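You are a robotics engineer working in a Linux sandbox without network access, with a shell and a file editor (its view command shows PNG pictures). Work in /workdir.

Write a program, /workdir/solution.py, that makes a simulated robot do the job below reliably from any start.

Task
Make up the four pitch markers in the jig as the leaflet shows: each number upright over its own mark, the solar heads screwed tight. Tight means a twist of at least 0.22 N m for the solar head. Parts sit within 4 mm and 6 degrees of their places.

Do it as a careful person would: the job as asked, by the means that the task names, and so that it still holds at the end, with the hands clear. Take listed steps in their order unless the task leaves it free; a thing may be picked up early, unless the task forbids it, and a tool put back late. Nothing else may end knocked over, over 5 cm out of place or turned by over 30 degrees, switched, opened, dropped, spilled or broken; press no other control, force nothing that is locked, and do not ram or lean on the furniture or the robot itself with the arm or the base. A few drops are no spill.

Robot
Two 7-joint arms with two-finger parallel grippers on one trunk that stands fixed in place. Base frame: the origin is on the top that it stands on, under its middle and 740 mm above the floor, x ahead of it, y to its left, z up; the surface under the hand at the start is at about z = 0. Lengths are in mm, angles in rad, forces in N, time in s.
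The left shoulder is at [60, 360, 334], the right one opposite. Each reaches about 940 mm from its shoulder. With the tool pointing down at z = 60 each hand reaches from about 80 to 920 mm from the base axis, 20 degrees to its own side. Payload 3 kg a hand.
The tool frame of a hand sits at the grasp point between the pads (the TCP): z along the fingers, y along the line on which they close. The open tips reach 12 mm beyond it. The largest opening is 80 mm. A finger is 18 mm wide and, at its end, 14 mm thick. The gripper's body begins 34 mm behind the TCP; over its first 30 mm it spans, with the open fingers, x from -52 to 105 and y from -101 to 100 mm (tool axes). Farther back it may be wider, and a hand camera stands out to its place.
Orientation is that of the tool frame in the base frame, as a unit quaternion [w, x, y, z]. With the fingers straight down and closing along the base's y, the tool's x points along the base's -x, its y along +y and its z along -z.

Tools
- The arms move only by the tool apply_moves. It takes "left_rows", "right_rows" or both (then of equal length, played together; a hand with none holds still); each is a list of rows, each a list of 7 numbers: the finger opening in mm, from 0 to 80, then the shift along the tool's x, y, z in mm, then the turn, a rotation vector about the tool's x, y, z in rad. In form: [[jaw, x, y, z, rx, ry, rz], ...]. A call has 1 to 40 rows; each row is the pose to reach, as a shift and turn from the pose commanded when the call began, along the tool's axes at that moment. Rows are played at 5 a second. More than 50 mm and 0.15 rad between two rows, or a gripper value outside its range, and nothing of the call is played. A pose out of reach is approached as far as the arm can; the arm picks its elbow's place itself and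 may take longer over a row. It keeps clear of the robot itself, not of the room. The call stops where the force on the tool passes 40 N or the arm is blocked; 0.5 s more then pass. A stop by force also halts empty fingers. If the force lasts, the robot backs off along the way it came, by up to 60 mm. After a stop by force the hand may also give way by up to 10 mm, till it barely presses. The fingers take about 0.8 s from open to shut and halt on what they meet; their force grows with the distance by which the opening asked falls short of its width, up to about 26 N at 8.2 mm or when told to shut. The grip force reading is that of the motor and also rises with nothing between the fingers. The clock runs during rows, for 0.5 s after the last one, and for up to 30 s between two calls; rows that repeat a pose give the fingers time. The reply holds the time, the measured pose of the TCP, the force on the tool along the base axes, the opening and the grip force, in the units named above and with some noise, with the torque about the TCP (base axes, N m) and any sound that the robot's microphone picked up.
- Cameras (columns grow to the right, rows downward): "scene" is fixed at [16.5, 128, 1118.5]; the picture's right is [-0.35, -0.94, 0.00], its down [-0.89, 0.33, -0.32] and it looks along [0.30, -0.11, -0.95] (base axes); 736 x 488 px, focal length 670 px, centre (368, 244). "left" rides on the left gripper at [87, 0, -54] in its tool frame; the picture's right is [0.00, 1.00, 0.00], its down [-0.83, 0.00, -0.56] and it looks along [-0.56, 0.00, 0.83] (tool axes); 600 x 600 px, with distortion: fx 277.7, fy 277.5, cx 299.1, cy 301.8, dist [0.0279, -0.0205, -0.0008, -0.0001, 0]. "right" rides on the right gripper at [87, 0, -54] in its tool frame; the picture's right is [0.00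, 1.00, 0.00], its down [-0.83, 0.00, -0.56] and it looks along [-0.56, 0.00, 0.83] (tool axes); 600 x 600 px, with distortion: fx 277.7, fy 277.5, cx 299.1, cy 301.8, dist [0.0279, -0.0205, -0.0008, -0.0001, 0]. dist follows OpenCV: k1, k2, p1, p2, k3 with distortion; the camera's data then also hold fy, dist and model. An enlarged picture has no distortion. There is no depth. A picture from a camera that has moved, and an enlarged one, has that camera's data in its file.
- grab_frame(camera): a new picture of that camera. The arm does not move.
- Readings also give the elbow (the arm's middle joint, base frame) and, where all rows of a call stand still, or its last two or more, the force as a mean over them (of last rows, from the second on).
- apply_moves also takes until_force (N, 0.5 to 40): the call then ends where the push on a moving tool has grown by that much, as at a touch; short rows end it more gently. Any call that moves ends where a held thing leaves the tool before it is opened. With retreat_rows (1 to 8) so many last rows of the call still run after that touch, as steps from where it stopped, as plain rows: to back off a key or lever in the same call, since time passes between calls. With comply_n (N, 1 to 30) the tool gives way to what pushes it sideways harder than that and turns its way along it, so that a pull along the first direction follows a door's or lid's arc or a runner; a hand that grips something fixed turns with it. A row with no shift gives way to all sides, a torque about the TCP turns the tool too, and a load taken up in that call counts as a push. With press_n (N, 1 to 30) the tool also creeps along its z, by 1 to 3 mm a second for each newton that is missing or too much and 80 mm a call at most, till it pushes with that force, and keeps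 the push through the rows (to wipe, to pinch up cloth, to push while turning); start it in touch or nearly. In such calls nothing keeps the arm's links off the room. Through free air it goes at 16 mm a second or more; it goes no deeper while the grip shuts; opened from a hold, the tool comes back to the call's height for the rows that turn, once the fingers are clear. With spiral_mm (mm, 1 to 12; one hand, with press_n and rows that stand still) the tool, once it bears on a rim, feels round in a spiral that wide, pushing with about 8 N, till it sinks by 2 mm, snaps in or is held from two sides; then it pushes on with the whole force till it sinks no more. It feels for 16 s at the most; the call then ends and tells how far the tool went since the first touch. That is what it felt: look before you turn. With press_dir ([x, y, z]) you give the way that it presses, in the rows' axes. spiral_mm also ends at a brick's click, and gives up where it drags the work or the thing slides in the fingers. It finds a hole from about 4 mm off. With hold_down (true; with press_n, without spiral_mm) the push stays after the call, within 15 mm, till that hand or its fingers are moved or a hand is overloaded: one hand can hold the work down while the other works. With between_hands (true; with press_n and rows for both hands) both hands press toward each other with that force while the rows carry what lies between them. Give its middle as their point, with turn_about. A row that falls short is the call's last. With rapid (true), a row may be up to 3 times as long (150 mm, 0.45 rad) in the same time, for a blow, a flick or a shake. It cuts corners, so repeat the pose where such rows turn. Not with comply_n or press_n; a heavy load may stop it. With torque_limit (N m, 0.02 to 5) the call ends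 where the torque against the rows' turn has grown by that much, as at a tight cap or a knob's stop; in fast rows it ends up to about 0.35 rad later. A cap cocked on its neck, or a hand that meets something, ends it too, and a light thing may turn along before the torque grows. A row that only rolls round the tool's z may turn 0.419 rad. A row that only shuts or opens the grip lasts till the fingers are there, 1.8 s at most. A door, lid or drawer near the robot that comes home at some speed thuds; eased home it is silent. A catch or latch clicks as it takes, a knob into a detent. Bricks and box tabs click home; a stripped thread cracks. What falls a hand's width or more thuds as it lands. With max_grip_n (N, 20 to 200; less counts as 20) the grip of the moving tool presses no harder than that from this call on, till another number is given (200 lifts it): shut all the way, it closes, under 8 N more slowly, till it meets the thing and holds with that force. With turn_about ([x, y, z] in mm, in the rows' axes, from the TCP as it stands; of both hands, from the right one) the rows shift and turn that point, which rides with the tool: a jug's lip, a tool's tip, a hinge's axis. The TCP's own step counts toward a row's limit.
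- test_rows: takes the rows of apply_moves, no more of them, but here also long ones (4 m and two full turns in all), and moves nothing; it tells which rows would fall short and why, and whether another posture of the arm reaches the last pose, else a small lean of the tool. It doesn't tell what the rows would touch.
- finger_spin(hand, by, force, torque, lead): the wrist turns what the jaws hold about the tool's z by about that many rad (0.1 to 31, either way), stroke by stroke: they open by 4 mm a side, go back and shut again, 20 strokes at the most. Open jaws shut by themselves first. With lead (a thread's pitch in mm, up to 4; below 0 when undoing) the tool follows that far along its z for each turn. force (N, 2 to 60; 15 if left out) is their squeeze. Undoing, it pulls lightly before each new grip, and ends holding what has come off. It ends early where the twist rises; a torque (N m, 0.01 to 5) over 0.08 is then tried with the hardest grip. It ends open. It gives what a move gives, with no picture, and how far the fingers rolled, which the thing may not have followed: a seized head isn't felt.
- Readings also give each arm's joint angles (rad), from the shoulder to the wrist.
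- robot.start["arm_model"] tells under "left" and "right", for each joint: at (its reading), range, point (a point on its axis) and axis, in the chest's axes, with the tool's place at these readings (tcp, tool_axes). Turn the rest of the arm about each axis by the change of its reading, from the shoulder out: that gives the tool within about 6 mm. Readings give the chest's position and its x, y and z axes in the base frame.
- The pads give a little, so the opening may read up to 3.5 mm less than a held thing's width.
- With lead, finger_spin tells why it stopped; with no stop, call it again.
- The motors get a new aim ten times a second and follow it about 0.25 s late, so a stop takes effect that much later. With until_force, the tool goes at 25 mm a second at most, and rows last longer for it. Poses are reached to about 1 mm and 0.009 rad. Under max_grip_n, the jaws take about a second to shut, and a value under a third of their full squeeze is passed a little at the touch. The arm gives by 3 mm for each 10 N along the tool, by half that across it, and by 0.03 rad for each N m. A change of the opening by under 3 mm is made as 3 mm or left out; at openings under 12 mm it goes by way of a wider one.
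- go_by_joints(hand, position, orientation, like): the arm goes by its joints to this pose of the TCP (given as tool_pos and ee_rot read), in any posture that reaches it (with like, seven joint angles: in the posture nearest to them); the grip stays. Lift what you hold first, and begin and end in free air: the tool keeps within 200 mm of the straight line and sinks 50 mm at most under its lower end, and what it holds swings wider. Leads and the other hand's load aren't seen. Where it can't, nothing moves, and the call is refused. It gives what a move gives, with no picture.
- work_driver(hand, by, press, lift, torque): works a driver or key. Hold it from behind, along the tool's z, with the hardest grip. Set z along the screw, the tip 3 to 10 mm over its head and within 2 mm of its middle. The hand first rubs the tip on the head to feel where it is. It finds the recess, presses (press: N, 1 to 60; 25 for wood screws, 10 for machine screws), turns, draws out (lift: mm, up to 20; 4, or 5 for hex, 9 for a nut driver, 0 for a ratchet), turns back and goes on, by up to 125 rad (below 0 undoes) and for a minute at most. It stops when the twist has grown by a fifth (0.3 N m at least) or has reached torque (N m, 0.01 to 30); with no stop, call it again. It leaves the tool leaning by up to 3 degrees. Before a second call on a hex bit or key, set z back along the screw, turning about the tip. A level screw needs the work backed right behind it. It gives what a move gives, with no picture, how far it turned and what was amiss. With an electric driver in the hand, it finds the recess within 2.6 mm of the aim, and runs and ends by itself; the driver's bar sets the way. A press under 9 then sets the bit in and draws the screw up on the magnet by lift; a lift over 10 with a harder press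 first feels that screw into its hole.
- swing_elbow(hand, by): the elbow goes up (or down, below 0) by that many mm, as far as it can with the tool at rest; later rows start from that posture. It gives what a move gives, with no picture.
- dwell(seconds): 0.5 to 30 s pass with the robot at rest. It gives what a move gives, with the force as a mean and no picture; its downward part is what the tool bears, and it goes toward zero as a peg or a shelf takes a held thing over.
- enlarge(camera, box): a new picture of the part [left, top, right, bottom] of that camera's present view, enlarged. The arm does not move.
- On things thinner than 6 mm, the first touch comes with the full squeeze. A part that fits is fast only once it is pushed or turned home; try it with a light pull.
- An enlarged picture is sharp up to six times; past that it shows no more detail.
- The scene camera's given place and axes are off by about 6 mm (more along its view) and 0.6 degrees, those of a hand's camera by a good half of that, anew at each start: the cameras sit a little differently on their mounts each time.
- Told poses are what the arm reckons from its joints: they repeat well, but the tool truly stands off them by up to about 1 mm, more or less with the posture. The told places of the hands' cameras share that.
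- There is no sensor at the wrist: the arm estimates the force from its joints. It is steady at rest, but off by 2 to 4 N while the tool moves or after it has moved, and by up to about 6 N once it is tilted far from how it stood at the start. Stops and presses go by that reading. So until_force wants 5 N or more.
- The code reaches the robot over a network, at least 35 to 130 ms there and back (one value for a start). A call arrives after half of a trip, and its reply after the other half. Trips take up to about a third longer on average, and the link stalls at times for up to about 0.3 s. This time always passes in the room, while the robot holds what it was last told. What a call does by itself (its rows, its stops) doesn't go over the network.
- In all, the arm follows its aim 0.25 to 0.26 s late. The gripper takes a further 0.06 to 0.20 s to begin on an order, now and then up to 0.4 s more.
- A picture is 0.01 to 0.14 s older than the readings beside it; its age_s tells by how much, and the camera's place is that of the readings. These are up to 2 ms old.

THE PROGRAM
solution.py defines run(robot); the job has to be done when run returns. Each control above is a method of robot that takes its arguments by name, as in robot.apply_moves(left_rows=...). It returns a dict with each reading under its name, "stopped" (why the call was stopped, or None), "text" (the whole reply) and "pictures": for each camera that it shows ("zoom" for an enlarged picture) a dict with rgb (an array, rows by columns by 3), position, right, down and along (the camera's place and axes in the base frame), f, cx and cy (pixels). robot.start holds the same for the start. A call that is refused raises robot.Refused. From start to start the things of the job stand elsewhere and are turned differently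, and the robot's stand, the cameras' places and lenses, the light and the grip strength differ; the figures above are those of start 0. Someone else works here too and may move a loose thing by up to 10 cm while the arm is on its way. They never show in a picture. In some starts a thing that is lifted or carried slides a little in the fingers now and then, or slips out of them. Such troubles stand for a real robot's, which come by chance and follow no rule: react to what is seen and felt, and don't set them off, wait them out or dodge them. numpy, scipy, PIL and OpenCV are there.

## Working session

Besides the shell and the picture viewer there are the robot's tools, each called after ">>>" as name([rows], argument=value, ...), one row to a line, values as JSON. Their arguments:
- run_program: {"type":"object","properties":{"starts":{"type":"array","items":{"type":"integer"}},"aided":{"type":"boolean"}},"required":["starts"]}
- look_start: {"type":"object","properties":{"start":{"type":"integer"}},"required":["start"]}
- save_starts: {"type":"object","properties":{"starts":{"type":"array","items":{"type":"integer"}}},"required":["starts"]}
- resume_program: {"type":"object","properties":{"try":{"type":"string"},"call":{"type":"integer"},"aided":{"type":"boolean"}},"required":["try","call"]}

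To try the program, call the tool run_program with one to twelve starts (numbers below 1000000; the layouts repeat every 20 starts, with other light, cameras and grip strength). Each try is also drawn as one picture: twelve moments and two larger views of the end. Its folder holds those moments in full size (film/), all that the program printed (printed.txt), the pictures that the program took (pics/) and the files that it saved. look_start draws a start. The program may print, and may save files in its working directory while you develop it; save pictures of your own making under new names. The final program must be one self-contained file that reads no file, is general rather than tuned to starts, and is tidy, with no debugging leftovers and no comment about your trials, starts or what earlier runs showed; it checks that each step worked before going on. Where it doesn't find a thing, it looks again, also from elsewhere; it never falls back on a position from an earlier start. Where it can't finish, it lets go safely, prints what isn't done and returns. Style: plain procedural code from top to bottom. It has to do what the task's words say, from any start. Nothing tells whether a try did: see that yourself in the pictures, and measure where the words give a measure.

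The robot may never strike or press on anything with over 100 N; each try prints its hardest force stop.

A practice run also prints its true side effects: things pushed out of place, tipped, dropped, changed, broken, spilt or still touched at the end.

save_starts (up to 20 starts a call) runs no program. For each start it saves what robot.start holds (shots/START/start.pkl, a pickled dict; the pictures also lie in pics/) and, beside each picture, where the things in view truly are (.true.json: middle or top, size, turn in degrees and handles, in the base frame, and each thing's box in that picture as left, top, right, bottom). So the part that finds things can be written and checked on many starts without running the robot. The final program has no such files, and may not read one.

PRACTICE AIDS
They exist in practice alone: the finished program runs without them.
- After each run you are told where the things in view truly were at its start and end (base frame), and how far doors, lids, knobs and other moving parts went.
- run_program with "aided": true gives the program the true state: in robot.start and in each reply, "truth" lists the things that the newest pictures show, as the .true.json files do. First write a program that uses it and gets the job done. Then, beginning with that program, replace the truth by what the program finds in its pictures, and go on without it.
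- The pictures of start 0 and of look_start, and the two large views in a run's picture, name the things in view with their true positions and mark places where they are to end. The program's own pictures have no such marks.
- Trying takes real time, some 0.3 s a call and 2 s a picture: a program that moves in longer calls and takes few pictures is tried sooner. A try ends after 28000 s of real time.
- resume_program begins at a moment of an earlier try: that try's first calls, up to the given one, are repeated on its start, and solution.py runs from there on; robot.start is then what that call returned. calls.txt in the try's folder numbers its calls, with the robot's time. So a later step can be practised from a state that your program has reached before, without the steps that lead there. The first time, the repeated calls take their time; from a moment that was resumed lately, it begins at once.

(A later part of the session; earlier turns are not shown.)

```bash
cd /workdir && ls && cat build.sh && wc -l src/* && cat src/8_handle.py
```

```text
__pycache__
ba0.py
build.sh
cal0r.npy
cam.py
e1.py
e2.py
e3.py
e4.py
e5.py
e6.py
e7.py
e8.py
ed.py
fal.py
kin.py
last.sh
lib0.py
m.png
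map.py
mock.py
mont.py
o1.txt
o2.txt
off.py
pics
rep.py
runs
shots
solution.py
src
src_030
src_old
start0
stats.py
t1.py
t10.py
t11.py
t12.py
t13.py
t14.py
t15.py
t16.py
t17.py
t18.py
t19.py
t2.py
t20.py
t21.py
t22.py
t23.py
t3.py
t4.py
t5.py
t6.py
t7.py
t8.py
t9.py
v
x0.py
x1.py
x2.py
cd /workdir; cat src/*.py > solution.py
[ "$1" ] && cat src/debug.txt >> solution.py
[ "$2" ] && cat $2 >> solution.py
python3 -m py_compile solution.py && wc -l solution.py
  108 src/1_base.py
  128 src/2_pictures.py
  279 src/3_parts.py
   92 src/4_room.py
  174 src/5_arm.py
  144 src/6_move.py
  123 src/7_survey.py
  379 src/8_handle.py
   68 src/9_run.py
   88 src/debug.txt
 1583 total
# ---------------------------------------------------------------- planning grips

def seat_pose(hand, name, hole, yaw=0):
    return world.jig_for[hand] @ make_pose((0, hole, SEAT[name]), spin(Z, yaw))


def resting_places(hand, name, bodies):
    """For each way in which a part may rest: poses on the open table in which the hand can grip it anew, nearer its top."""
    points = to_base(world.jig, corners(range(-200, 300, 20), range(-500, 501, 20), (-30,)))
    merit = np.min([np.minimum(distance(body, points), 120) for body in bodies[1:]], 0)
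    merit -= abs(length((points - shoulder(hand))[:, :2]) - 480) / 5 + length(points - world.jig[:3, 3]) / 20
    places = [[] for _ in rests(name)]
    for _ in range(3):
        spot = points[merit.argmax()]
        merit[length(points - spot) < 150] = -np.inf
        for yaw, (poses, (pitch, height)) in product(range(0, 360, 30), zip(places, rests(name))):
            grip = tool_pose(spot, yaw, min(pitch, 45))
            way = follow(hand, [grip, shifted(grip, 70 * Z)])
            if way and clearances(hand, way, 80, bodies[1:]).min() > 12:
                poses.append(make_pose((*spot[:2], height), spin(Z, yaw) @ spin(Y, pitch)))
    return places


def above(load, goal):
    """The tool pose that holds the load clear over its goal, in line with it."""
    over_post = goal[2, 3] > JIG_TOP and load.name != "stake"
    clear = SEAT["stake"] + HALF["stake"] + 12 if over_post else 15
    return raised(goal, JIG_TOP + clear + HALF[load.name]) @ np.linalg.inv(load.hold)


def failures_near(hand, pose):
    return sum(hand == other and max(np.divide(gap(pose, tried), (15, 25))) < 1 for other, tried in world.failed)


def plan_delivery(hand, load, goals, rank, bodies):
    """The goal that the load is best brought to, and where the tool lets go of it; None if there is no way.

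    The rank is 0 for a seat in a marker, and higher the more grips are still to come.
    """
    options = []
    for goal in goals:
        drops = range(0, 21, 4) if rank == 0 and load.name != "head" else (0, 2, 4)
        releases = [shifted(goal @ np.linalg.inv(load.hold), drop * Z) for drop in drops]
        for release in islice((pose for pose in releases if pose[2, 2] < 0.1
                               and hand_room([pose], load.opening, bodies).min() > 1.2), 1):
            way = follow(hand, [above(load, goal), release, release @ make_pose(-50 * Z)])
            if way and (room := clearances(hand, way, load.opening, bodies)).min() > 1:
                turned = abs(wrapped(heading(release[:3, 1]) - heading(world.jig[:3, 1])))
                cost = (awkwardness(hand, way, room) + (release - releases[0])[2, 3] / 4 + turned / 400
                        + 5 * failures_near(hand, release) + min(sum(gap(tool(hand), above(load, goal))) / 50, 1))
                options.append(Record(goal=goal, release=release, rank=rank, cost=cost))
    return min(options, key=lambda option: option.cost, default=None)


def plan_seating(hand, load, hole, bodies):
    yaws = range(0, 360, 120 if load.name in NUMBER else 90 if load.name == "stake" else 20)
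    return plan_delivery(hand, load, [seat_pose(hand, load.name, hole, yaw) for yaw in yaws if hole], 0, bodies)


def plan_setting_down(hand, load, places, bodies):
    for rank, poses in enumerate(places, 1):
        rolls = [make_pose(axes=spin(Z, roll)) for roll in range(0, 360, 2) if poses]
        roll = min(rolls, key=lambda roll: (poses[0] @ roll)[2, :3] @ load.hold[2, :3], default=None)
        if plan := plan_delivery(hand, load, [pose @ roll for pose in poses], rank, bodies):
            return plan
    return None


def grips(part, step):
    """Ways to take a part from above, so many degrees apart: the tool's pose, the width gripped, and a cost."""
    axis, half = part.pose[:3, 2], HALF[part.name]
    pitch = np.degrees(np.arctan2(length(axis[:2]), axis[2]))
    frame = make_pose(part.pose[:3, 3], spin(Z, heading(axis + 1e-4 * X)) @ spin(Y, pitch))
    for yaw, tilt in product(np.arange(0, 360, step), np.arange(-180, 180, step)):
        off_end = min(abs(tilt), 180 - abs(tilt)) if part.name == "lens" else abs(tilt)
        cost = (off_end / 30) ** 2 + (tilt > 0)
        if part.name == "stake":
            for extra, height in enumerate((22, 46, -2)):
                yield frame @ tool_pose(height * Z, yaw, tilt), 2 * RADIUS["stake"], cost + 2 * extra + 5 * (off_end != 45)
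        else:
            height = (half - 4.5) * np.clip(2 - abs(tilt) / 45, -1, 1)
            yield frame @ tool_pose(height * Z, yaw, tilt), 2 * RADIUS[part.name], cost
            if tilt == 90:
                yield frame @ tool_pose(0 * Z, yaw, tilt) @ make_pose(axes=spin(Z, 90)), 2 * half, 15
                yield frame @ tool_pose(0 * Z, yaw, tilt) @ make_pose(axes=spin(Z, -90)), 2 * half, 15


def backed_off(pose, height):
    """The tool pose drawn upward, but not along the line on which the fingers close."""
    up = Z - pose[2, 1] * pose[:3, 1]
    return shifted(pose, height * up / length(up))


def free_grips(part, step, spare, more=(), like=None):
    """The grips that an arm can take up with the fingers so much wider than the part, roughly the best first.

    more are further obstacles; with like, only grips close to that one count.
    """
    bodies = {hand: [*obstacles(hand, part), *part_solids([part], padded=True), *more] for hand in HANDS}
    near = [body for body in bodies["left"] if distance(body, part.pose[:3, 3]) < 170]
    options = []
    for pose, span, cost in grips(part, step):
        if pose[2, 2] > -0.55 or abs(pose[2, 1]) > 0.6 or like and max(gap(pose, like.pose)) > 16:
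            continue
        cost += (np.arccos(min(-pose[2, 2], 1)) / 0.52) ** 2 + 10 * abs(pose[2, 1])
        across = length(np.cross(pose[:3, 2], part.pose[:3, 2]))
        for back in np.arange(3 * across, min(12.1, 7 / (across + 1e-6)), 3):
            drawn = pose @ make_pose(-back * Z)
            room = hand_room([drawn], span + spare, near)
            if room.min() > 1.3:
                options.append((cost + back / 3 + crowding(room), cost + back / 3, drawn, span))
                break
    for (_, cost, pose, span), hand in product(sorted(options, key=lambda option: option[0]), [like.hand] if like else HANDS):
        way = follow(hand, [pose, backed_off(pose, 70)])
        if way and (room := clearances(hand, way, span + spare, bodies[hand])).min() > 0.8:
            cost += awkwardness(hand, way, room) + 5 * failures_near(hand, pose)
            cost += 2 * min(sum(gap(tool(hand), backed_off(pose, 70))) / 30, 1)
            yield Record(hand=hand, pose=pose, span=span, opening=span + spare, cost=cost)


def as_load(part, pose, opening):
    """The part as the tool holds it when it grips in this pose. Either end of a lens may be its top."""
    hold = np.linalg.inv(pose) @ part.pose
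    return Record(name=part.name, opening=opening, hold=flipped(hold) if part.name == "lens" and hold[2, 2] > 0 else hold)


def plan_grip(part, hole, like=None):
    """The grip that brings a part nearest to its seat, with the rank of that move; None if there is none."""
    bodies, others = {hand: obstacles(hand, part) for hand in HANDS}, []
    for step, spare, count in ((15, 14, 40), (7.5, 7, 100)):
        for grip in sorted(islice(free_grips(part, step, spare, like=like), count), key=lambda grip: grip.cost):
            grip.load, grip.rank = as_load(part, grip.pose, grip.opening), 0
            if not failures_near(grip.hand, grip.pose) and plan_seating(grip.hand, grip.load, hole, bodies[grip.hand]):
                return grip
            grip.cost += 14 - spare
            others.append(grip)
    places = {hand: resting_places(hand, part.name, bodies[hand]) for hand in {grip.hand for grip in others}}
    best = None
    for grip in sorted(others, key=lambda grip: grip.cost + 15 * grip.load.hold[2, 2])[:12]:
        plan = plan_setting_down(grip.hand, grip.load, places[grip.hand], bodies[grip.hand])
        if plan and (not best or grip.cost + 20 * plan.rank < best.cost + 20 * best.rank):
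            best, best.rank = grip, plan.rank
        if best and best.rank == 1:
            break
    return best


# ---------------------------------------------------------------- picking and placing

def choose_grip(parts, hole, former):
    """The first of the parts that can be gripped, and how. The former grip is kept while it is as good."""
    for part in parts:
        grip = former and plan_grip(part, hole, former)
        if not grip or grip.rank > former.rank:
            grip = plan_grip(part, hole)
        if grip:
            return part, grip
    for part in parts:
        forget(part)
    raise Setback(f"no {title(parts[0].name)} can be reached")


def approach(name, hole, spot):
    """Brings a hand over the part of this name nearest to a spot, following it if it moves; gives it and its grip."""
    grip = None
    for count in range(8):
        if not named(name, world.loose):
            seek([name], spot)
        parts = sorted(named(name, world.loose), key=lambda part: length(part.pose[:3, 3] - spot))
        if not parts:
            raise Setback(f"no {title(name)} can be found")
        if not parts[0].read and count < 2:
            note_parts(look_across(parts[0].pose[:3, 3], heading(parts[0].pose[:3, 2]) + 180 * count))
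            continue
        part, grip = choose_grip(parts, hole, grip)
        over, spot, world.aim = backed_off(grip.pose, 70), part.pose[:3, 3], (grip.hand, grip.pose)
        if count and max(gap(tool(grip.hand), over)) < 9:
            if part.view is world.view:
                return part, grip
            forget(part)
            raise Setback(f"the {title(name)} doesn't show where it was")
        travel(grip.hand, over)
        set_jaw(grip.hand, 80)
        note_parts(look(grip.hand))
    raise Setback(f"the {title(name)} doesn't keep still")


def forget(part):
    """Takes a part off the list of loose ones; it is looked for anew unless a hand takes it up."""
    world.loose = [other for other in world.loose if other is not part]
    world.last_seen = part.pose[:3, 3]


def pick(name, hole, spot):
    """Takes up a part of this name, unless a hand holds one already; gives the hand."""
    for hand in HANDS:
        if world.load[hand]:
            return hand
    part, grip = approach(name, hole, spot)
    hand = grip.hand
    forget(part)
    world.jaw[hand] = grip.opening
    arrive(hand, backed_off(grip.pose, 32), 15)
    arrive(hand, grip.pose, 3, until_force=10)
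    settle(hand, grip.pose)
    set_jaw(hand, 0)
    if abs(width(hand) + 1 - grip.span) > 3.5:
        set_jaw(hand, grip.opening)
        raise Setback(f"the fingers didn't close on the {title(name)}")
    world.load[hand], world.last_seen = as_load(part, tool(hand), grip.opening), None
    arrive(hand, backed_off(grip.pose, 100 if part.pose[2, 3] > JIG_TOP else 50), 15)
    return hand


def check_hold(hand):
    """Measures how the load sits in the fingers now."""
    load, view = world.load[hand], look(hand)
    if load.name in NUMBER:
        held = tool(hand) @ load.hold
        pose = read_number(view, load.name, refine_pose([view], load.name, held, (3, 3, 3, 0, 0, 0), tool(hand)))
        if pose is not None:
            load.hold = np.linalg.inv(tool(hand)) @ make_pose(held[:3, 3], pose[:3, :3])


def carry(hand, hole):
    """Brings the load over the place where it is to go, as it sits in the fingers then; gives the plan."""
    load = world.load[hand]
    for count in range(5):
        bodies = obstacles(hand)
        plan = (plan_seating(hand, load, hole, bodies)
                or plan_setting_down(hand, load, resting_places(hand, load.name, bodies), bodies))
        if not plan:
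            break
        over, world.aim = above(load, plan.goal), (hand, plan.release)
        if count and max(gap(tool(hand), over)) < 6:
            settle(hand, over)
            return plan
        travel(hand, over)
        check_hold(hand)
    raise Setback(f"the {title(load.name)} can't be brought to its place")


def press_down(hand, goal, **options):
    """Pushes lightly downward while the tool goes slowly to a pose."""
    start = tool(hand)
    rows = rows_for(hand, between(start, goal, 5) + [goal] * 3)
    act(world.robot.apply_moves, **rows, press_n=9, press_dir=(-start[2, :3]).tolist(), **options)


def twist_in(hand, plan):
    """Twists a stake whose point is in the hole to and fro till its square drops in; tells whether it did."""
    start, bodies = tool(hand), obstacles(hand)
    for turn in (0, 7, 15, 0, -7, -15, 0, 15, 0, -15, 0, 15):
        goal = nudged(start, np.radians([0, 0, 0, 0, 0, turn]), plan.goal)
        goal[2, 3] = tool(hand)[2, 3]
        if hand_room([goal], width(hand), bodies).min() > 1:
            press_down(hand, goal)
        if (tool(hand) - start)[2, 3] < -7:
            return True
    return False


def feel_in(hand, plan):
    """Helps on a load that has touched short of its seat."""
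    load = world.load[hand]
    if load.name != "stake" or (tool(hand) - plan.release)[2, 3] > 44:
        press_down(hand, tool(hand), spiral_mm=6)
    if load.name == "stake" and not twist_in(hand, plan):
        load.hold = load.hold @ make_pose(axes=spin(Z, 30))  # its square lies further round than the twist went
    else:
        glide(hand, shifted(tool(hand), min((plan.release - tool(hand))[2, 3], 0) * Z), 4, until_force=15)


def put(hand, hole):
    """Lowers the load into its marker, or else onto the table, and lets go."""
    load, plan = world.load[hand], carry(hand, hole)
    glide(hand, plan.release, 4, until_force=8)
    if (tool(hand) - plan.release)[2, 3] > (7 if load.name == "head" else SLIDE) and not plan.rank:
        feel_in(hand, plan)
    if (tool(hand) - plan.release)[2, 3] > SLIDE:
        glide(hand, raised(tool(hand), above(load, plan.goal)[2, 3]), 10)
        raise Setback(f"the {title(load.name)} doesn't go home")
    world.load[hand], world.last_seen = None, plan.goal[:3, 3]
    set_jaw(hand, load.opening)
    if plan.rank:
        world.upset.update([load.name] if plan.rank > 1 else [])
        world.loose.append(Record(name=load.name, pose=plan.goal, view=None, read=True, score=1))
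    glide(hand, tool(hand) @ make_pose(-50 * Z), 15)
    set_jaw(hand, 80)


def read_seat(view, name, hole):
    """The pose of the part of this name that is in the marker; None if the picture shows none."""
    seat = seat_pose(view.hand, name, hole)
    if name in NUMBER:
        return read_number(view, name, refine_pose([view], name, seat, (1, 1, 0, 0, 0, 0)))
    pose = refine_pose([view], name, seat, (0.5, 0.5, 5, 0, 0, 0))
    there = search_pose(view, name, [pose], 0)[0] > 0.36 and gap(pose, seat)[0] < 7
    return read_way_up(view, name, pose) if there else None


def seen_in_seat(name, hole):
    """Reads a seat from where the nearer hand stands, then from elsewhere."""
    middle = seat_pose("left", name, hole)[:3, 3]
    pose = read_seat(look(min(HANDS, key=lambda hand: length(tool(hand)[:3, 3] - middle))), name, hole)
    for yaw in (0, 60):
        if pose is None:
            view = look_across(middle, yaw)
            pose = view and read_seat(view, name, hole)
    return pose


def askew(sleeve):
    """The degrees by which the number of a sleeve in this pose is turned away from the jig's front."""
    return wrapped(heading(sleeve[:3, 0]) - heading(world.jig[:3, 0]), 120)


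def check_seat(name, hole):
    """Finds out where the part has got to since it left the fingers; tells whether it sits right in its marker."""
    seat = seat_pose("left", name, hole)
    pose = seen_in_seat(name, hole) if length((world.last_seen - seat[:3, 3])[:2]) < 30 else None
    spot, world.last_seen = world.last_seen, None
    if pose is None:
        seek([name], spot)
        return False
    if pose[2, 2] < 0 or name in NUMBER and abs(askew(pose)) > 4.5:
        world.loose.append(Record(name=name, pose=pose, view=None, read=True, score=1))
        raise Setback(f"the {title(name)} sits the wrong way round")
    world.fitted.append(Record(name=name, hole=hole, pose=seat))
    return True


def straighten(hand, hole):
    """Turns a marker by its head, within the stake's play in the hole, till its number is over the mark."""
    colour = next(part.name for part in world.fitted if part.hole == hole and part.name in NUMBER)
    blocked = False
    for count in range(4):
        sleeve = read_seat(look(hand), colour, hole)
        if sleeve is None:
            raise Setback(f"the number {NUMBER[colour]} doesn't show")
        if abs(askew(sleeve)) < (5.5 if blocked or count == 3 else 2.5):
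            return
        if count < 3 and not blocked:
            set_jaw(hand, 0)
            goal = tool(hand) @ make_pose(axes=spin(Z, np.clip(askew(sleeve), -5, 5)))
            rows = rows_for(hand, between(tool(hand), goal, 10) + [goal])
            blocked = act(world.robot.apply_moves, **rows, torque_limit=0.12)
            set_jaw(hand, 66)
    print(f"the number {NUMBER[colour]} stays turned by {askew(sleeve):.0f} degrees")


def tighten(hole):
    """Screws down the head that rests on the stud in this hole."""
    options = []
    for hand, yaw in product(HANDS, range(0, 360, 30)):
        pose = tool_pose(seat_pose(hand, "head", hole)[:3, 3] + 8.5 * Z, yaw)
        way = follow(hand, [shifted(pose, 50 * Z)] + [pose @ make_pose(axes=spin(Z, turn)) for turn in (0, -30, 30)])
        if way and (room := clearances(hand, way, 66, obstacles(hand))).min() > 1:
            cost = awkwardness(hand, way, room) + 5 * failures_near(hand, pose) + min(sum(gap(tool(hand), pose)) / 300, 2)
            options.append((cost, hand, pose))
    if not options:
        raise Setback("the head can't be reached from above")
    _, hand, pose = min(options, key=lambda option: option[0])
    world.aim = (hand, pose)
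    travel(hand, shifted(pose, 50 * Z))
    world.jaw[hand] = 66
    arrive(hand, pose, 5, until_force=10)
    settle(hand, pose)
    for _ in range(4):
        stopped = act(world.robot.finger_spin, hand=hand, by=31, lead=1.25, torque=0.45)
        if stopped:
            break
    set_jaw(hand, 66)
    if "torque asked for" not in str(stopped):
        raise Setback(f"the head didn't come tight: {stopped}")
    straighten(hand, hole)
    glide(hand, shifted(tool(hand), 50 * Z), 15)
```

```bash
cd /workdir && cat src/1_base.py src/9_run.py && cat t23.py
```

```text
"""Makes up four pitch markers in their jig: stakes, number sleeves, lenses, solar heads.

Lengths are in mm. A pose is a 4 x 4 matrix in the base frame. A part's z axis is its axis of
symmetry and points up once the part is in its marker.
"""
from itertools import islice, permutations, product
from types import SimpleNamespace as Record

import cv2
import numpy as np
from scipy.ndimage import gaussian_filter1d
from scipy.optimize import least_squares
from scipy.spatial.transform import Rotation

HANDS = ("left", "right")
SIDE = {"left": 1, "right": -1}
OTHER = {"left": "right", "right": "left"}
X, Y, Z = np.eye(3)

NUMBER = {"green": "11", "blue": "12", "red": "13", "yellow": "14"}
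RADIUS = {"stake": 8, "lens": 19.8, "head": 27, **dict.fromkeys(NUMBER, 21.8)}
HALF = {"stake": 71, "lens": 14, "head": 9, **dict.fromkeys(NUMBER, 25)}
SEAT = {"stake": 23, "lens": 69, "head": 92, **dict.fromkeys(NUMBER, 30)}  # middle over the jig's top
STAKE = ((2, -71, -64), (7, -64, -23), (19, -23, -18), (8, -18, 60), (4, 60, 71))  # radius, from, to
BORE = 8.7
PANEL = 17.8
STROKES = {  # each digit as one line, from its middle
    "1": ((-5, 5.7), (0.7, 9), (0.7, -9), (-5.2, -9), (6.2, -9)),
    "2": ((-5.3, 5.5), (-3.5, 8.2), (0, 9.2), (3.5, 8.2), (5, 5), (4, 1.5), (-3, -4.5), (-5.7, -9), (5.8, -9)),
    "3": ((-5.3, 6), (-3, 8.6), (0, 9.2), (3.5, 8.3), (5, 5), (3.5, 1.5), (-0.5, 0.2), (4, -1.2), (5.4, -4.7),
          (3.7, -8.3), (0, -9.3), (-3.5, -8.5), (-5.7, -5.7)),
    "4": ((3.6, -9), (3.6, 9), (2, 9), (-6.6, -4.6), (7, -4.6))}
HOLES = (135, 45, -45, -135)
JIG_TOP = 50
CRADLE_HEIGHT = 28
SLIDE = 16  # how far a part may slide down in the fingers and still be held
LEAN = Rotation.from_euler("y", 27, degrees=True).as_matrix()  # of the leaflet
LEVERS = np.array([700, 700, 500, 600, 300, 300, 130])  # mm that the hand moves for each rad of a joint

world = Record()


class Setback(Exception):
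    """A step that didn't work and may be tried again."""


class Refusal(Setback):
    """A move that the robot didn't begin."""


def title(name):
    return f"sleeve {NUMBER[name]}" if name in NUMBER else name


# ---------------------------------------------------------------- geometry

def spin(axis, degrees):
    return cv2.Rodrigues(np.radians(degrees) * np.asarray(axis, float))[0]


def make_pose(position=(0, 0, 0), axes=np.eye(3)):
    pose = np.eye(4)
    pose[:3, :3], pose[:3, 3] = axes, position
    return pose


def tool_pose(position, yaw=0, tilt=0):
    """Fingers down, then tilted so that the camera's side rises, then turned about the vertical."""
    return make_pose(position, spin(Z, yaw) @ spin(Y, 180 + tilt))


def shifted(pose, shift):
    return make_pose(pose[:3, 3] + shift, pose[:3, :3])


def flipped(pose):
    return pose @ make_pose(axes=spin(X, 180))


def nudged(pose, twist, frame):
    """The pose after a shift and a turn along and about the axes of another frame."""
    return frame @ make_pose(twist[:3], cv2.Rodrigues(twist[3:])[0]) @ np.linalg.inv(frame) @ pose


def to_base(pose, points):
    return np.asarray(points) @ pose[:3, :3].T + pose[:3, 3]


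def to_local(pose, points):
    return (np.asarray(points) - pose[:3, 3]) @ pose[:3, :3]


def length(vectors):
    return np.linalg.norm(vectors, axis=-1)


def heading(vector):
    return np.degrees(np.arctan2(vector[1], vector[0]))


def wrapped(degrees, period=360):
    return (degrees + period / 2) % period - period / 2


def corners(*ranges):
    return np.array(list(product(*ranges)), float)


# ---------------------------------------------------------------- the job

def keep_trying(step, *arguments):
    """Repeats a step until it tells that it is done; gives False if it never is."""
    world.failed = []
    for _ in range(14):
        world.aim = None
        try:
            if step(*arguments):
                return True
        except Setback as setback:
            print(setback)
            world.failed += [world.aim] if world.aim else []
    return False


def cramped_parts():
    """The loose parts that the finished markers would leave no room to grip."""
    markers = [solid(world.jig @ make_pose((0, hole, 50)), RADIUS["head"] + 8, 55) for hole in HOLES]
    return [part for part in world.loose if part.name != "stake" and not any(free_grips(part, 15, 14, markers))]


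def move_aside(part):
    """Stands a part in an open place on the table."""
    if world.last_seen is None:
        put(pick(part.name, None, part.pose[:3, 3]), None)
    check_seat(part.name, None)
    return all(gap(part.pose, other.pose)[0] > 20 for other in world.loose)


def fit(name, hole):
    """Brings a part of this name into the marker in this hole, or a step nearer; tells whether it is in."""
    if not any(part.hole == hole for part in named(name, world.fitted)):
        if world.last_seen is None:
            put(pick(name, hole, to_base(world.jig, hole * Y)), hole)
        if not check_seat(name, hole):
            return False
    if name == "head":
        tighten(hole)
    return True


def stand_clear(hand):
    """Puts down what the hand holds and takes it away from the work."""
    if world.load[hand]:
        put(hand, None)
    park(hand)
    return True


def run(robot):
    vars(world).update(robot=robot, reading=dict(robot.start), jig=None, leaflet=None, last_seen=None, view=None,
                       loose=[], fitted=[], cradle=[], failed=[], upset=set(), jig_for={}, cast={},
                       mount={hand: np.zeros(6) for hand in HANDS}, load=dict.fromkeys(HANDS), jaw=dict.fromkeys(HANDS, 80))
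    try:
        colours = survey()
        for part in cramped_parts():
            if plan_grip(part, None):
                keep_trying(move_aside, part)
        steps = list(zip(["stake"] * 4 + list(colours) + ["lens"] * 4 + ["head"] * 4, HOLES * 4))
        while steps and keep_trying(fit, *steps[0]):
            steps.pop(0)
        for name, hole in steps:
            print(f"not done: the {title(name)} of marker {HOLES.index(hole) + 1} from the left")
    except Setback as setback:
        print(f"no marker is done: {setback}")
    for hand in sorted(HANDS, key=lambda hand: tool(hand)[2, 3]):
        keep_trying(stand_clear, hand)
from t22 import *
# kinematic chain test: a fallen part anywhere on the table
g=np.random.default_rng(int(sys.argv[1]));D=sorted(glob.glob('runs/02[569]_start*'))
for it in range(int(sys.argv[2])):
    d=D[g.integers(len(D))][5:];k=int(d.split('start')[1])%20;S=sorted(int(f.split('state')[1][:-4]) for f in glob.glob(f'runs/{d}/state*'))
    st(d,S[g.integers(len(S))],k)
    if any(world.load.values()) or len(world.fitted)>15: continue
    name,hole=list(zip(['stake']*4+list(NUMBER)+['lens']*4+['head']*4,HOLES*4))[len(world.fitted)]
    if not named(name,world.loose): continue
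    part=named(name,world.loose)[0];pitch,z=rests(name)[0 if name=='stake' else 1 if name=='lens' else g.integers(1,3)]
    while True:
        part.pose=make_pose((*(part.pose[:2,3]*.0+world.jig[:2,3]+g.uniform((-300,-450),(220,450))),z),spin(Z,g.uniform(0,360))@spin(Y,pitch)@spin(Z,g.uniform(0,360)))
        if min(distance(b,to_base(part.pose,part_points(name))).min() for b in obstacles('left',part)[1:])>0: break
    t0=time.time();out=[];p0=part.pose[:2,3].round();near=min(distance(b,to_base(part.pose,part_points(name))).min() for b in obstacles('left',part)[1:])
    for s in range(5):
        gr=plan_grip(part,hole)
        if not gr: out.append('NONE');break
        out.append(f"{gr.hand[0]}{gr.rank}")
        if gr.rank==0: break
        B=obstacles(gr.hand,part);pl=plan_setting_down(gr.hand,gr.load,resting_places(gr.hand,name,B),B);part.pose=pl.goal
    print(k,name,pitch,p0,(p0-world.jig[:2,3]).round(),round(near),*out,f'{time.time()-t0:.0f}s',flush=True)
```

```bash
cd /workdir && cat src/4_room.py src/5_arm.py src/6_move.py
```

```text
# ---------------------------------------------------------------- seeing the jig and the leaflet

def find_jig(views):
    """The jig's rough pose, from its row of four dark holes in light wood; None if they don't show."""
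    grid = table_grid(JIG_TOP)
    frame = np.pad(np.zeros((13, 13), np.uint8), 1, constant_values=1)
    holes = np.zeros(grid.shape[:2], np.float32)
    for view in views:
        red, _, blue = cv2.split(sample(view.log - world.cast[view.hand], project(view, grid)))
        hole = ramp(cv2.erode(cv2.blur(red, (3, 3)), frame) - cv2.blur(red, (5, 5)), 0.1, 0.8)
        hole *= ramp(cv2.erode(cv2.blur(red - blue, (3, 3)), frame), 0.12, 0.25)
        holes = np.maximum(holes, cv2.GaussianBlur(cv2.dilate(hole, np.ones((5, 5))), (0, 0), 2))
    best = (0.35, None)
    for angle in range(-30, 31):
        axes = spin(Z, angle)
        row = [np.roll(holes, np.round(axes[:2, 1] * y / 2).astype(int), (0, 1)) for y in HOLES]
        score = 0.8 * np.min(row, 0) + 0.2 * np.mean(row, 0)
        if score.max() > best[0]:
            best = (score.max(), make_pose(grid.reshape(-1, 3)[score.argmax()], axes))
    return best[1]


def jig_edges():
    rows = []
    for x, y, _ in (spin(Z, angle).T for angle in (0, 90, 180, 270)):
        rows += [line_edges(hole * Y + 7.5 * x - 6 * y, hole * Y + 7.5 * x + 6 * y, x, 1, 1) for hole in HOLES]
        rows.append(line_edges((x - 0.9 * y) * (30, 180, 0), (x + 0.9 * y) * (30, 180, 0), -x, 0.3)[::5])
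    return np.vstack(rows)


def calibrate(views):
    """Fits one hand camera's mounting error and the jig's pose together; gives both and the misfit in pixels."""
    rows = jig_edges()
    holes = rows[:, 10] > 0
    play = np.array([30, 30, 0.5, 1e-3, 1e-3, 0.2, 5, 5, 8, 0.01, 0.01, 0.01])
    guess = np.zeros(12)
    for reach in (8, 4, 2, 1.5):
        jig, seen = nudged(world.jig, guess[:6], world.jig), []
        for view in views:
            view.pose = nudged(view.told, guess[6:], view.told)
            pixels, normals, _ = edge_normals(view, to_base(jig, rows[:, :3]), rows[:, 3:6] @ jig[:3, :3].T,
                                              rows[:, 6:9] @ jig[:3, :3].T)
            if reach == 8:
                moves = corners(range(-24, 25), range(-24, 25))[:, None]
                places, depth, red = pixels[holes] + moves, 3 * normals[holes], view.log[..., 0]
                rise = np.tanh(sample(red, places + depth) - sample(red, places - depth))
                pixels = pixels + moves[rise.sum(1).argmax()]
            offsets, trust = find_edges(view, pixels, normals, reach, holes)
            seen.append((view, pixels + offsets[:, None] * normals, normals, trust * (holes if reach > 2 else rows[:, 9])))

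        def misses(values):
            points = to_base(nudged(world.jig, values[:6], world.jig), rows[:, :3])
            errors = [(((project(view, points, nudged(view.told, values[6:], view.told)) - found) * normals).sum(1)
                       * trust)[trust > 0.2] for view, found, normals, trust in seen]
            return np.concatenate(errors + [0.5 * values / play])

        fit = least_squares(misses, guess, x_scale=play, loss="soft_l1", f_scale=reach / 6, max_nfev=25)
        guess = fit.x
    for view in views:
        view.pose = nudged(view.told, guess[6:], view.told)
    return guess[6:], nudged(world.jig, guess[:6], world.jig), np.percentile(abs(fit.fun), 75)


def plan_view(views, colour, grid):
    """The mean likeness to a colour at each point of a grid, over the pictures that show it."""
    total, count = 0, 1e-3
    for view in views:
        pixels = project(view, grid)
        total = total + sample(likeness(view)[colour] * view.free, pixels)
        count = count + sample(view.free, pixels)
    return total / count


def find_leaflet(views):
    """The pose of the middle of the leaflet's foot; None if it doesn't show."""
    grid = table_grid(0)[::2, ::2]
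    response, angles = match_turned(plan_view(views, "paper", grid), 4, 250, range(-16, 17), lambda x, y: (
        ramp(abs(x - 10), 12, 8) * (abs(y) < 210), ramp(abs(x + 10), 12, 8) * (abs(y) < 210)))
    x, y, _ = np.moveaxis(to_local(world.jig, grid), -1, 0)
    for index in peaks(response * (x > 60) * (x < 400) * (abs(y) < 400), 0.4, 9, 1):
        return make_pose(grid[index], spin(Z, angles[index]))
    return None


def read_marks(views):
    """The colours of the marks on the jig's front, hole by hole."""
    fronts = [view for view in views if to_local(world.jig, view.pose[:3, 3])[0] < -90]
    patches = to_base(world.jig, [corners((-30,), range(y - 24, y + 25, 3), range(-38, -11, 3)) for y in HOLES])
    share = {colour: plan_view(fronts, colour, patches).mean(1) for colour in NUMBER}
    return max(permutations(NUMBER), key=lambda order: sum(share[colour][k] for k, colour in enumerate(order)))


# ---------------------------------------------------------------- reach and clearance

def arm_frames(hand, angles):
    """The tool's pose at these joint angles, and a point on and the direction of each joint's axis."""
    model = world.robot.start["arm_model"][hand]
    moved, points, axes = make_pose(world.reading["chest position"]), [], []
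    for axis, point, change in zip(np.array(model["axis"]), model["point"], np.subtract(angles, model["at"])):
        points.append(to_base(moved, point))
        axes.append(moved[:3, :3] @ axis)
        turn = cv2.Rodrigues(axis * change)[0]
        moved = moved @ make_pose(point - turn @ point, turn)
    return moved @ make_pose(model["tcp"], np.transpose(model["tool_axes"])), np.array(points), np.array(axes)


def shoulder(hand):
    return np.add(world.reading["chest position"], world.robot.start["arm_model"][hand]["point"][0])


def solve_arm(hand, pose, near=None):
    """Joint angles, elbow up, that reach a pose with some range to spare; None if there are none."""
    low, high = np.transpose(world.robot.start["arm_model"][hand]["range"]) + [[0.05], [-0.05]]
    low[1], low[3] = -0.9, 0.75  # neither leaning far back nor stretched straight
    if near is None:
        bearing = heading(to_base(pose, -150 * Z) - shoulder(hand))
        roll = wrapped(SIDE[hand] * (heading(pose[:3, 1]) - 90 - bearing) + 45) - 45
        near = np.clip(np.radians([-SIDE[hand] * bearing, 0, 0, 125, 0, 55, roll]), low, high)
    low, high = np.minimum(low, near), np.maximum(high, near)
    angles, free = np.array(near, float), [0, 1, 3, 4, 5, 6]
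    for _ in range(30):
        reached, points, axes = arm_frames(hand, angles)
        miss = np.r_[(pose - reached)[:3, 3] / 300, cv2.Rodrigues(pose[:3, :3] @ reached[:3, :3].T)[0][:, 0]]
        if abs(miss).max() < 2e-3:
            return angles
        slopes = np.r_[np.cross(axes, reached[:3, 3] - points).T / 300, axes.T][:, free]
        step = np.linalg.solve(slopes.T @ slopes + 1e-3 * np.eye(6), slopes.T @ miss)
        angles[free] += step * min(1, 0.4 / (abs(step).max() + 1e-9))
        angles = np.clip(angles, low, high)
    return None


def box_skin(*ranges):
    """Points about 7 mm apart on the faces of a box."""
    points = corners(*(np.linspace(low, high, 2 * int(abs(high - low) / 14 + 0.7) + 1) for low, high in ranges))
    return points[np.isclose(points[:, :, None], ranges).any((1, 2))]


PALM = np.vstack([box_skin((-20, 20), (-101, 101), (-62, -34)), box_skin((-28, 28), (-96, 96), (-100, -62))[::2],
                  box_skin((-55, -31), (-16, 16), (-87, -45)), box_skin((75, 110), (-16, 16), (-88, -48)),
                  box_skin((28, 90), (-14, 14), (-112, -92))])
FINGER = np.vstack([box_skin((-9, 9), (0, 14), (-14, 12)), box_skin((-11, 11), (6, 27), (-34, -20))])


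def arm_balls(hand, angles):
    """Balls, as rows of middle and radius, that cover the arm from the shoulder to the gripper."""
    pose, points, axes = arm_frames(hand, angles)
    links = ((points[1], points[2], 66), (points[3], points[4], 72), (points[4] - 70 * axes[5], points[4] + 70 * axes[5], 56),
             (to_base(pose, -140 * Z), to_base(pose, -250 * Z), 52))
    return np.vstack([np.linspace((*start, radius), (*end, radius), 8) for start, end, radius in links])


def solid(pose, *half, padded=False):
    """A box with three half sizes, or a cylinder with a radius and half a height. A padded one may be grazed."""
    return Record(pose=pose, half=half, padded=padded)


def distance(body, points):
    local = abs(to_local(body.pose, points))
    if len(body.half) == 2:
        local = np.stack([length(local[..., :2]), local[..., 2]], -1)
    return length(np.maximum(local - body.half, 0)) + np.minimum((local - body.half).max(-1), 0)


def profile(name):
    """A part as cylinders: radius, low end and high end."""
    return STAKE if name == "stake" else [(RADIUS[name], -HALF[name], HALF[name])]


def part_solids(parts, padded=False):
    return [solid(part.pose @ make_pose((low + high) / 2 * Z), radius, (high - low) / 2, padded=padded)
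            for part in parts for radius, low, high in profile(part.name)]


def part_points(name):
    ring = np.array([spin(Z, angle)[:, 0] for angle in range(0, 360, 30)])
    return np.vstack([radius * ring + z * Z for radius, *ends in profile(name) for z in np.linspace(*ends, 4)])


def fixtures():
    """The table, the robot's own feet and camera pole, and, once found, the jig, walls, leaflet and cradle."""
    found = [solid(make_pose(-500 * Z), 2000, 2000, 500), solid(make_pose((20, 0, 55)), 58, 30, 60),
             solid(make_pose(), 56, 20), solid(make_pose((-72, 0, 430), spin(Y, -12)), 40, 400, padded=True)]
    found += [solid(make_pose(shoulder(hand) * (1, 1, 0)), 102.5, 400, padded=True) for hand in HANDS]
    if world.jig is not None:
        blocks = ((-25 * Z, 30, 180, 25), (-50 * Z, 12, 202, 8), (935 * X, 500, 2000, 2000), (-1300 * Y, 2000, 500, 2000))
        found += [solid(world.jig @ make_pose(middle), *half) for middle, *half in blocks]
    if world.leaflet is not None:
        found.append(solid(world.leaflet @ make_pose(axes=LEAN) @ make_pose(150 * Z), 10, 218, 160))
    blocks = ((-25 * Z, 60, 25, 3), ((45, 0, -14), 5, 25, 13), ((-45, 0, -14), 5, 25, 13))
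    return found + [solid(slot @ make_pose(middle), *half) for slot in world.cradle for middle, *half in blocks]


def parked(hand):
    return tool_pose(shoulder(hand) + (390, 110 * SIDE[hand], 420), 20 * SIDE[hand], -55)


def obstacles(hand, without=None):
    """All that a hand has to keep off while the other one is parked, the table first."""
    other = OTHER[hand]
    balls = arm_balls(other, solve_arm(other, parked(other)))[::2]
    arm = [solid(make_pose(ball[:3]), ball[3] + 10, ball[3]) for ball in balls]
    arm += [solid(parked(other) @ make_pose((25, 0, -50)), 100, 115, 75),
            solid(make_pose(shoulder(other), parked(other)[:3, :3] @ spin(X, 90)), 62, 145, padded=True)]
    return fixtures() + arm + part_solids(part for part in world.loose + world.fitted if part is not without)


def least_room(body, distances):
    """The least of the distances from a body; 40 stands for far enough."""
    least = distances.min(initial=40)
    return 40 if body.padded and least > 0.5 else least


def hand_room(poses, opening, bodies, load=None):
    """For each body, how near the hand and its load come to it in any of the poses."""
    finger = FINGER + opening / 2 * Y
    points = np.vstack([PALM, finger, finger * (1, -1, 1)] + ([to_base(load.hold, part_points(load.name))] if load else []))
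    middles, skins = (np.array([to_base(pose, local) for pose in poses]) for local in (-40 * Z, points))
    return np.array([least_room(body, distance(body, skins[distance(body, middles) < 170])) for body in bodies])


def clearances(hand, way, opening, bodies, load=None):
    """For each body, how near the forearm, the hand and its load come to it on a way."""
    balls = np.vstack([arm_balls(hand, angles)[7:] for angles in way])
    return np.minimum([least_room(body, distance(body, balls[:, :3]) - balls[:, 3]) for body in bodies],
                      hand_room([arm_frames(hand, angles)[0] for angles in way], opening, bodies, load))


def between(start, end, count):
    """So many poses along the straight way from one pose to another, the last one included."""
    turn = cv2.Rodrigues(start[:3, :3].T @ end[:3, :3])[0]
    return [make_pose(start[:3, 3] + share * (end - start)[:3, 3], start[:3, :3] @ cv2.Rodrigues(turn * share)[0])
            for share in np.arange(1, count + 1) / count]


def gap(start, end):
    """How far apart two poses are, in mm and in degrees."""
    return length((end - start)[:3, 3]), np.degrees(np.linalg.norm(cv2.Rodrigues(start[:3, :3].T @ end[:3, :3])[0]))


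def follow(hand, poses, near=None, partly=False):
    """Joint angles in small steps along the straight way through the poses.

    Where the arm can't follow to the end there are none, unless a part of the way will do.
    """
    steps, way = poses[:1], []
    for start, end in zip(poses, poses[1:]):
        steps += between(start, end, int(max(np.divide(gap(start, end), (24, 10)))) + 1)
    for pose in steps:
        near = solve_arm(hand, pose, near)
        if near is None:
            return way if partly else []
        way.append(near)
    return way


def crowding(room):
    return 5 * length(np.exp(-room / 6))


def awkwardness(hand, way, room):
    """A cost for a way that comes close to things or takes joints near their ends."""
    low, high = np.transpose(world.robot.start["arm_model"][hand]["range"])
    return crowding(room) + (((2 * np.array(way) - low - high) / (high - low)) ** 6).max(0).sum()


# ---------------------------------------------------------------- moving

def tool(hand):
    axes = Rotation.from_quat(np.roll(world.reading[hand + "_ee_rot"], -1)).as_matrix()
    return make_pose(world.reading[hand + "_tool_pos"], axes)


def joint_angles(hand):
    return np.array(world.reading[hand + "_joint angles"])


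def width(hand):
    return world.reading[hand + "_gripper_width"]


def act(control, **arguments):
    """Works one of the robot's controls and keeps its readings; gives the reason if it was stopped."""
    try:
        reply = control(**arguments)
    except world.robot.Refused as refusal:
        raise Refusal(f"a move was refused: {refusal}") from None
    world.reading.update(reply)
    for hand, load in world.load.items():
        if load and (width(hand) < 6 or "left the tool" in str(reply["stopped"])):
            world.load[hand] = None
            world.last_seen = (tool(hand) @ load.hold)[:3, 3]
            world.upset.add(load.name)
            raise Setback(f"the {title(load.name)} slipped out of the fingers")
    return reply["stopped"]


def rows_for(hand, poses):
    steps = np.linalg.inv(tool(hand)) @ np.array(poses)
    rows = [[world.jaw[hand], *step[:3, 3], *cv2.Rodrigues(step[:3, :3])[0][:, 0]] for step in steps]
    return {hand + "_rows": np.array(rows).tolist()}


def glide(hand, goal, step=30, **options):
    """Moves the tool straight to a pose, by step mm a row."""
    count = int(max(np.divide(gap(tool(hand), goal), (step, 7)))) + 1
    return act(world.robot.apply_moves, **rows_for(hand, between(tool(hand), goal, min(count, 39)) + [goal]), **options)


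def arrive(hand, goal, step=30, **options):
    """A straight move that has to end at its goal."""
    stopped = glide(hand, goal, step, **options)
    if max(gap(tool(hand), goal)) > 3:
        raise Setback(f"the {hand} hand fell short: {stopped or 'out of reach'}")


def settle(hand, goal):
    for _ in range(3):
        if max(gap(tool(hand), goal)) > 0.8:
            arrive(hand, between(tool(hand), goal, 4)[2])


def set_jaw(hand, opening):
    world.jaw[hand] = opening
    if abs(width(hand) - opening) > 2:
        act(world.robot.apply_moves, **{hand + "_rows": [[float(opening), 0, 0, 0, 0, 0, 0]] * 2})


def raised(pose, height, slant=0):
    """The pose lifted to a height; with a slant, also drawn toward the open space in front of the robot."""
    inward = ((420, 0, 0) - pose[:3, 3]) * (1, 1, 0)
    return shifted(pose, max(height - pose[2, 3], 0) * (Z + slant * inward / max(length(inward), 200)))


def find_route(hand, goal):
    """A free way to a pose, as joint angles: the hand rises to the first, swings to the last and goes down."""
    bodies, start, now = obstacles(hand), tool(hand), joint_angles(hand)

    def room(way, among=bodies):
        return clearances(hand, way, width(hand), among, world.load[hand])

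    hard = [solid(body.pose, *body.half) for body in bodies]
    home = solve_arm(hand, tool_pose(shoulder(hand) + (360, -60 * SIDE[hand], 90)))
    best = (2, None)
    for slant, detour, height in product((0, 0.8), ([], [home]), (0, 140, 200, 260, 340, 420)):
        rise = [now] + follow(hand, [start, raised(start, height, slant)], now, partly=True)[1:]
        fall = follow(hand, [goal, raised(goal, height, slant)], partly=True)
        if fall and all(((room(way) > 3) | (room(way[:1]) < 4)).all() for way in (rise, fall)):
            stops = [rise[-1], *detour, fall[-1]]
            swing = np.vstack([np.linspace(first, second, int((abs(second - first) @ LEVERS) / 40) + 2)
                               for first, second in zip(stops, stops[1:])])
            at_ends = np.minimum(room(rise[:1], hard), room(fall[:1], hard))
            allowance = [body.padded * max(25 - end, 0) for body, end in zip(bodies, at_ends)]
            least = np.minimum(room(swing), room(swing, hard) + allowance).min()
            best = max(best, (least, stops), key=lambda option: option[0])
            if best[0] > 18:
                break
    if not best[1]:
        raise Setback(f"the {hand} arm has no free way")
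    return best[1]


def turn_joints(hand, start, end):
    """Turns the joints evenly from one posture to another; in halves if the way is long or is refused."""
    span, pose = max(abs(end - start) * LEVERS), arm_frames(hand, end)[0]
    if span < 600:
        turn = np.roll(Rotation.from_matrix(pose[:3, :3]).as_quat(), 1)
        try:
            return act(world.robot.go_by_joints, hand=hand, position=pose[:3, 3].tolist(),
                       orientation=turn.tolist(), like=end.tolist())
        except Refusal:
            if span < 40:
                raise
    return turn_joints(hand, start, (start + end) / 2) or turn_joints(hand, (start + end) / 2, end)


def go_to(hand, goal):
    first, *stops = find_route(hand, goal)
    lift = (arm_frames(hand, first)[0] - tool(hand))[:3, 3]
    if length(lift) > 8:
        glide(hand, shifted(tool(hand), lift))
    for stop in stops:
        if stopped := turn_joints(hand, joint_angles(hand), stop):
            raise Setback(f"the {hand} arm was stopped: {stopped}")
    if gap(tool(hand), goal)[0] > 3:
        arrive(hand, goal)


def park(hand):
    if gap(tool(hand), parked(hand))[0] > 20:
        go_to(hand, parked(hand))


def travel(hand, goal):
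    """Takes a hand to a pose by a free way, with the other arm out of it."""
    park(OTHER[hand])
    go_to(hand, goal)


def look(hand):
    """A picture from the hand's camera, taken again if it comes out dark."""
    for _ in range(3):
        act(world.robot.dwell, seconds=0.5)
        picture = world.robot.grab_frame(camera=hand)["pictures"][hand]
        if np.mean(picture["rgb"]) > 40:
            break
    world.view = make_view(picture, hand, tool(hand), width(hand))
    return world.view
```

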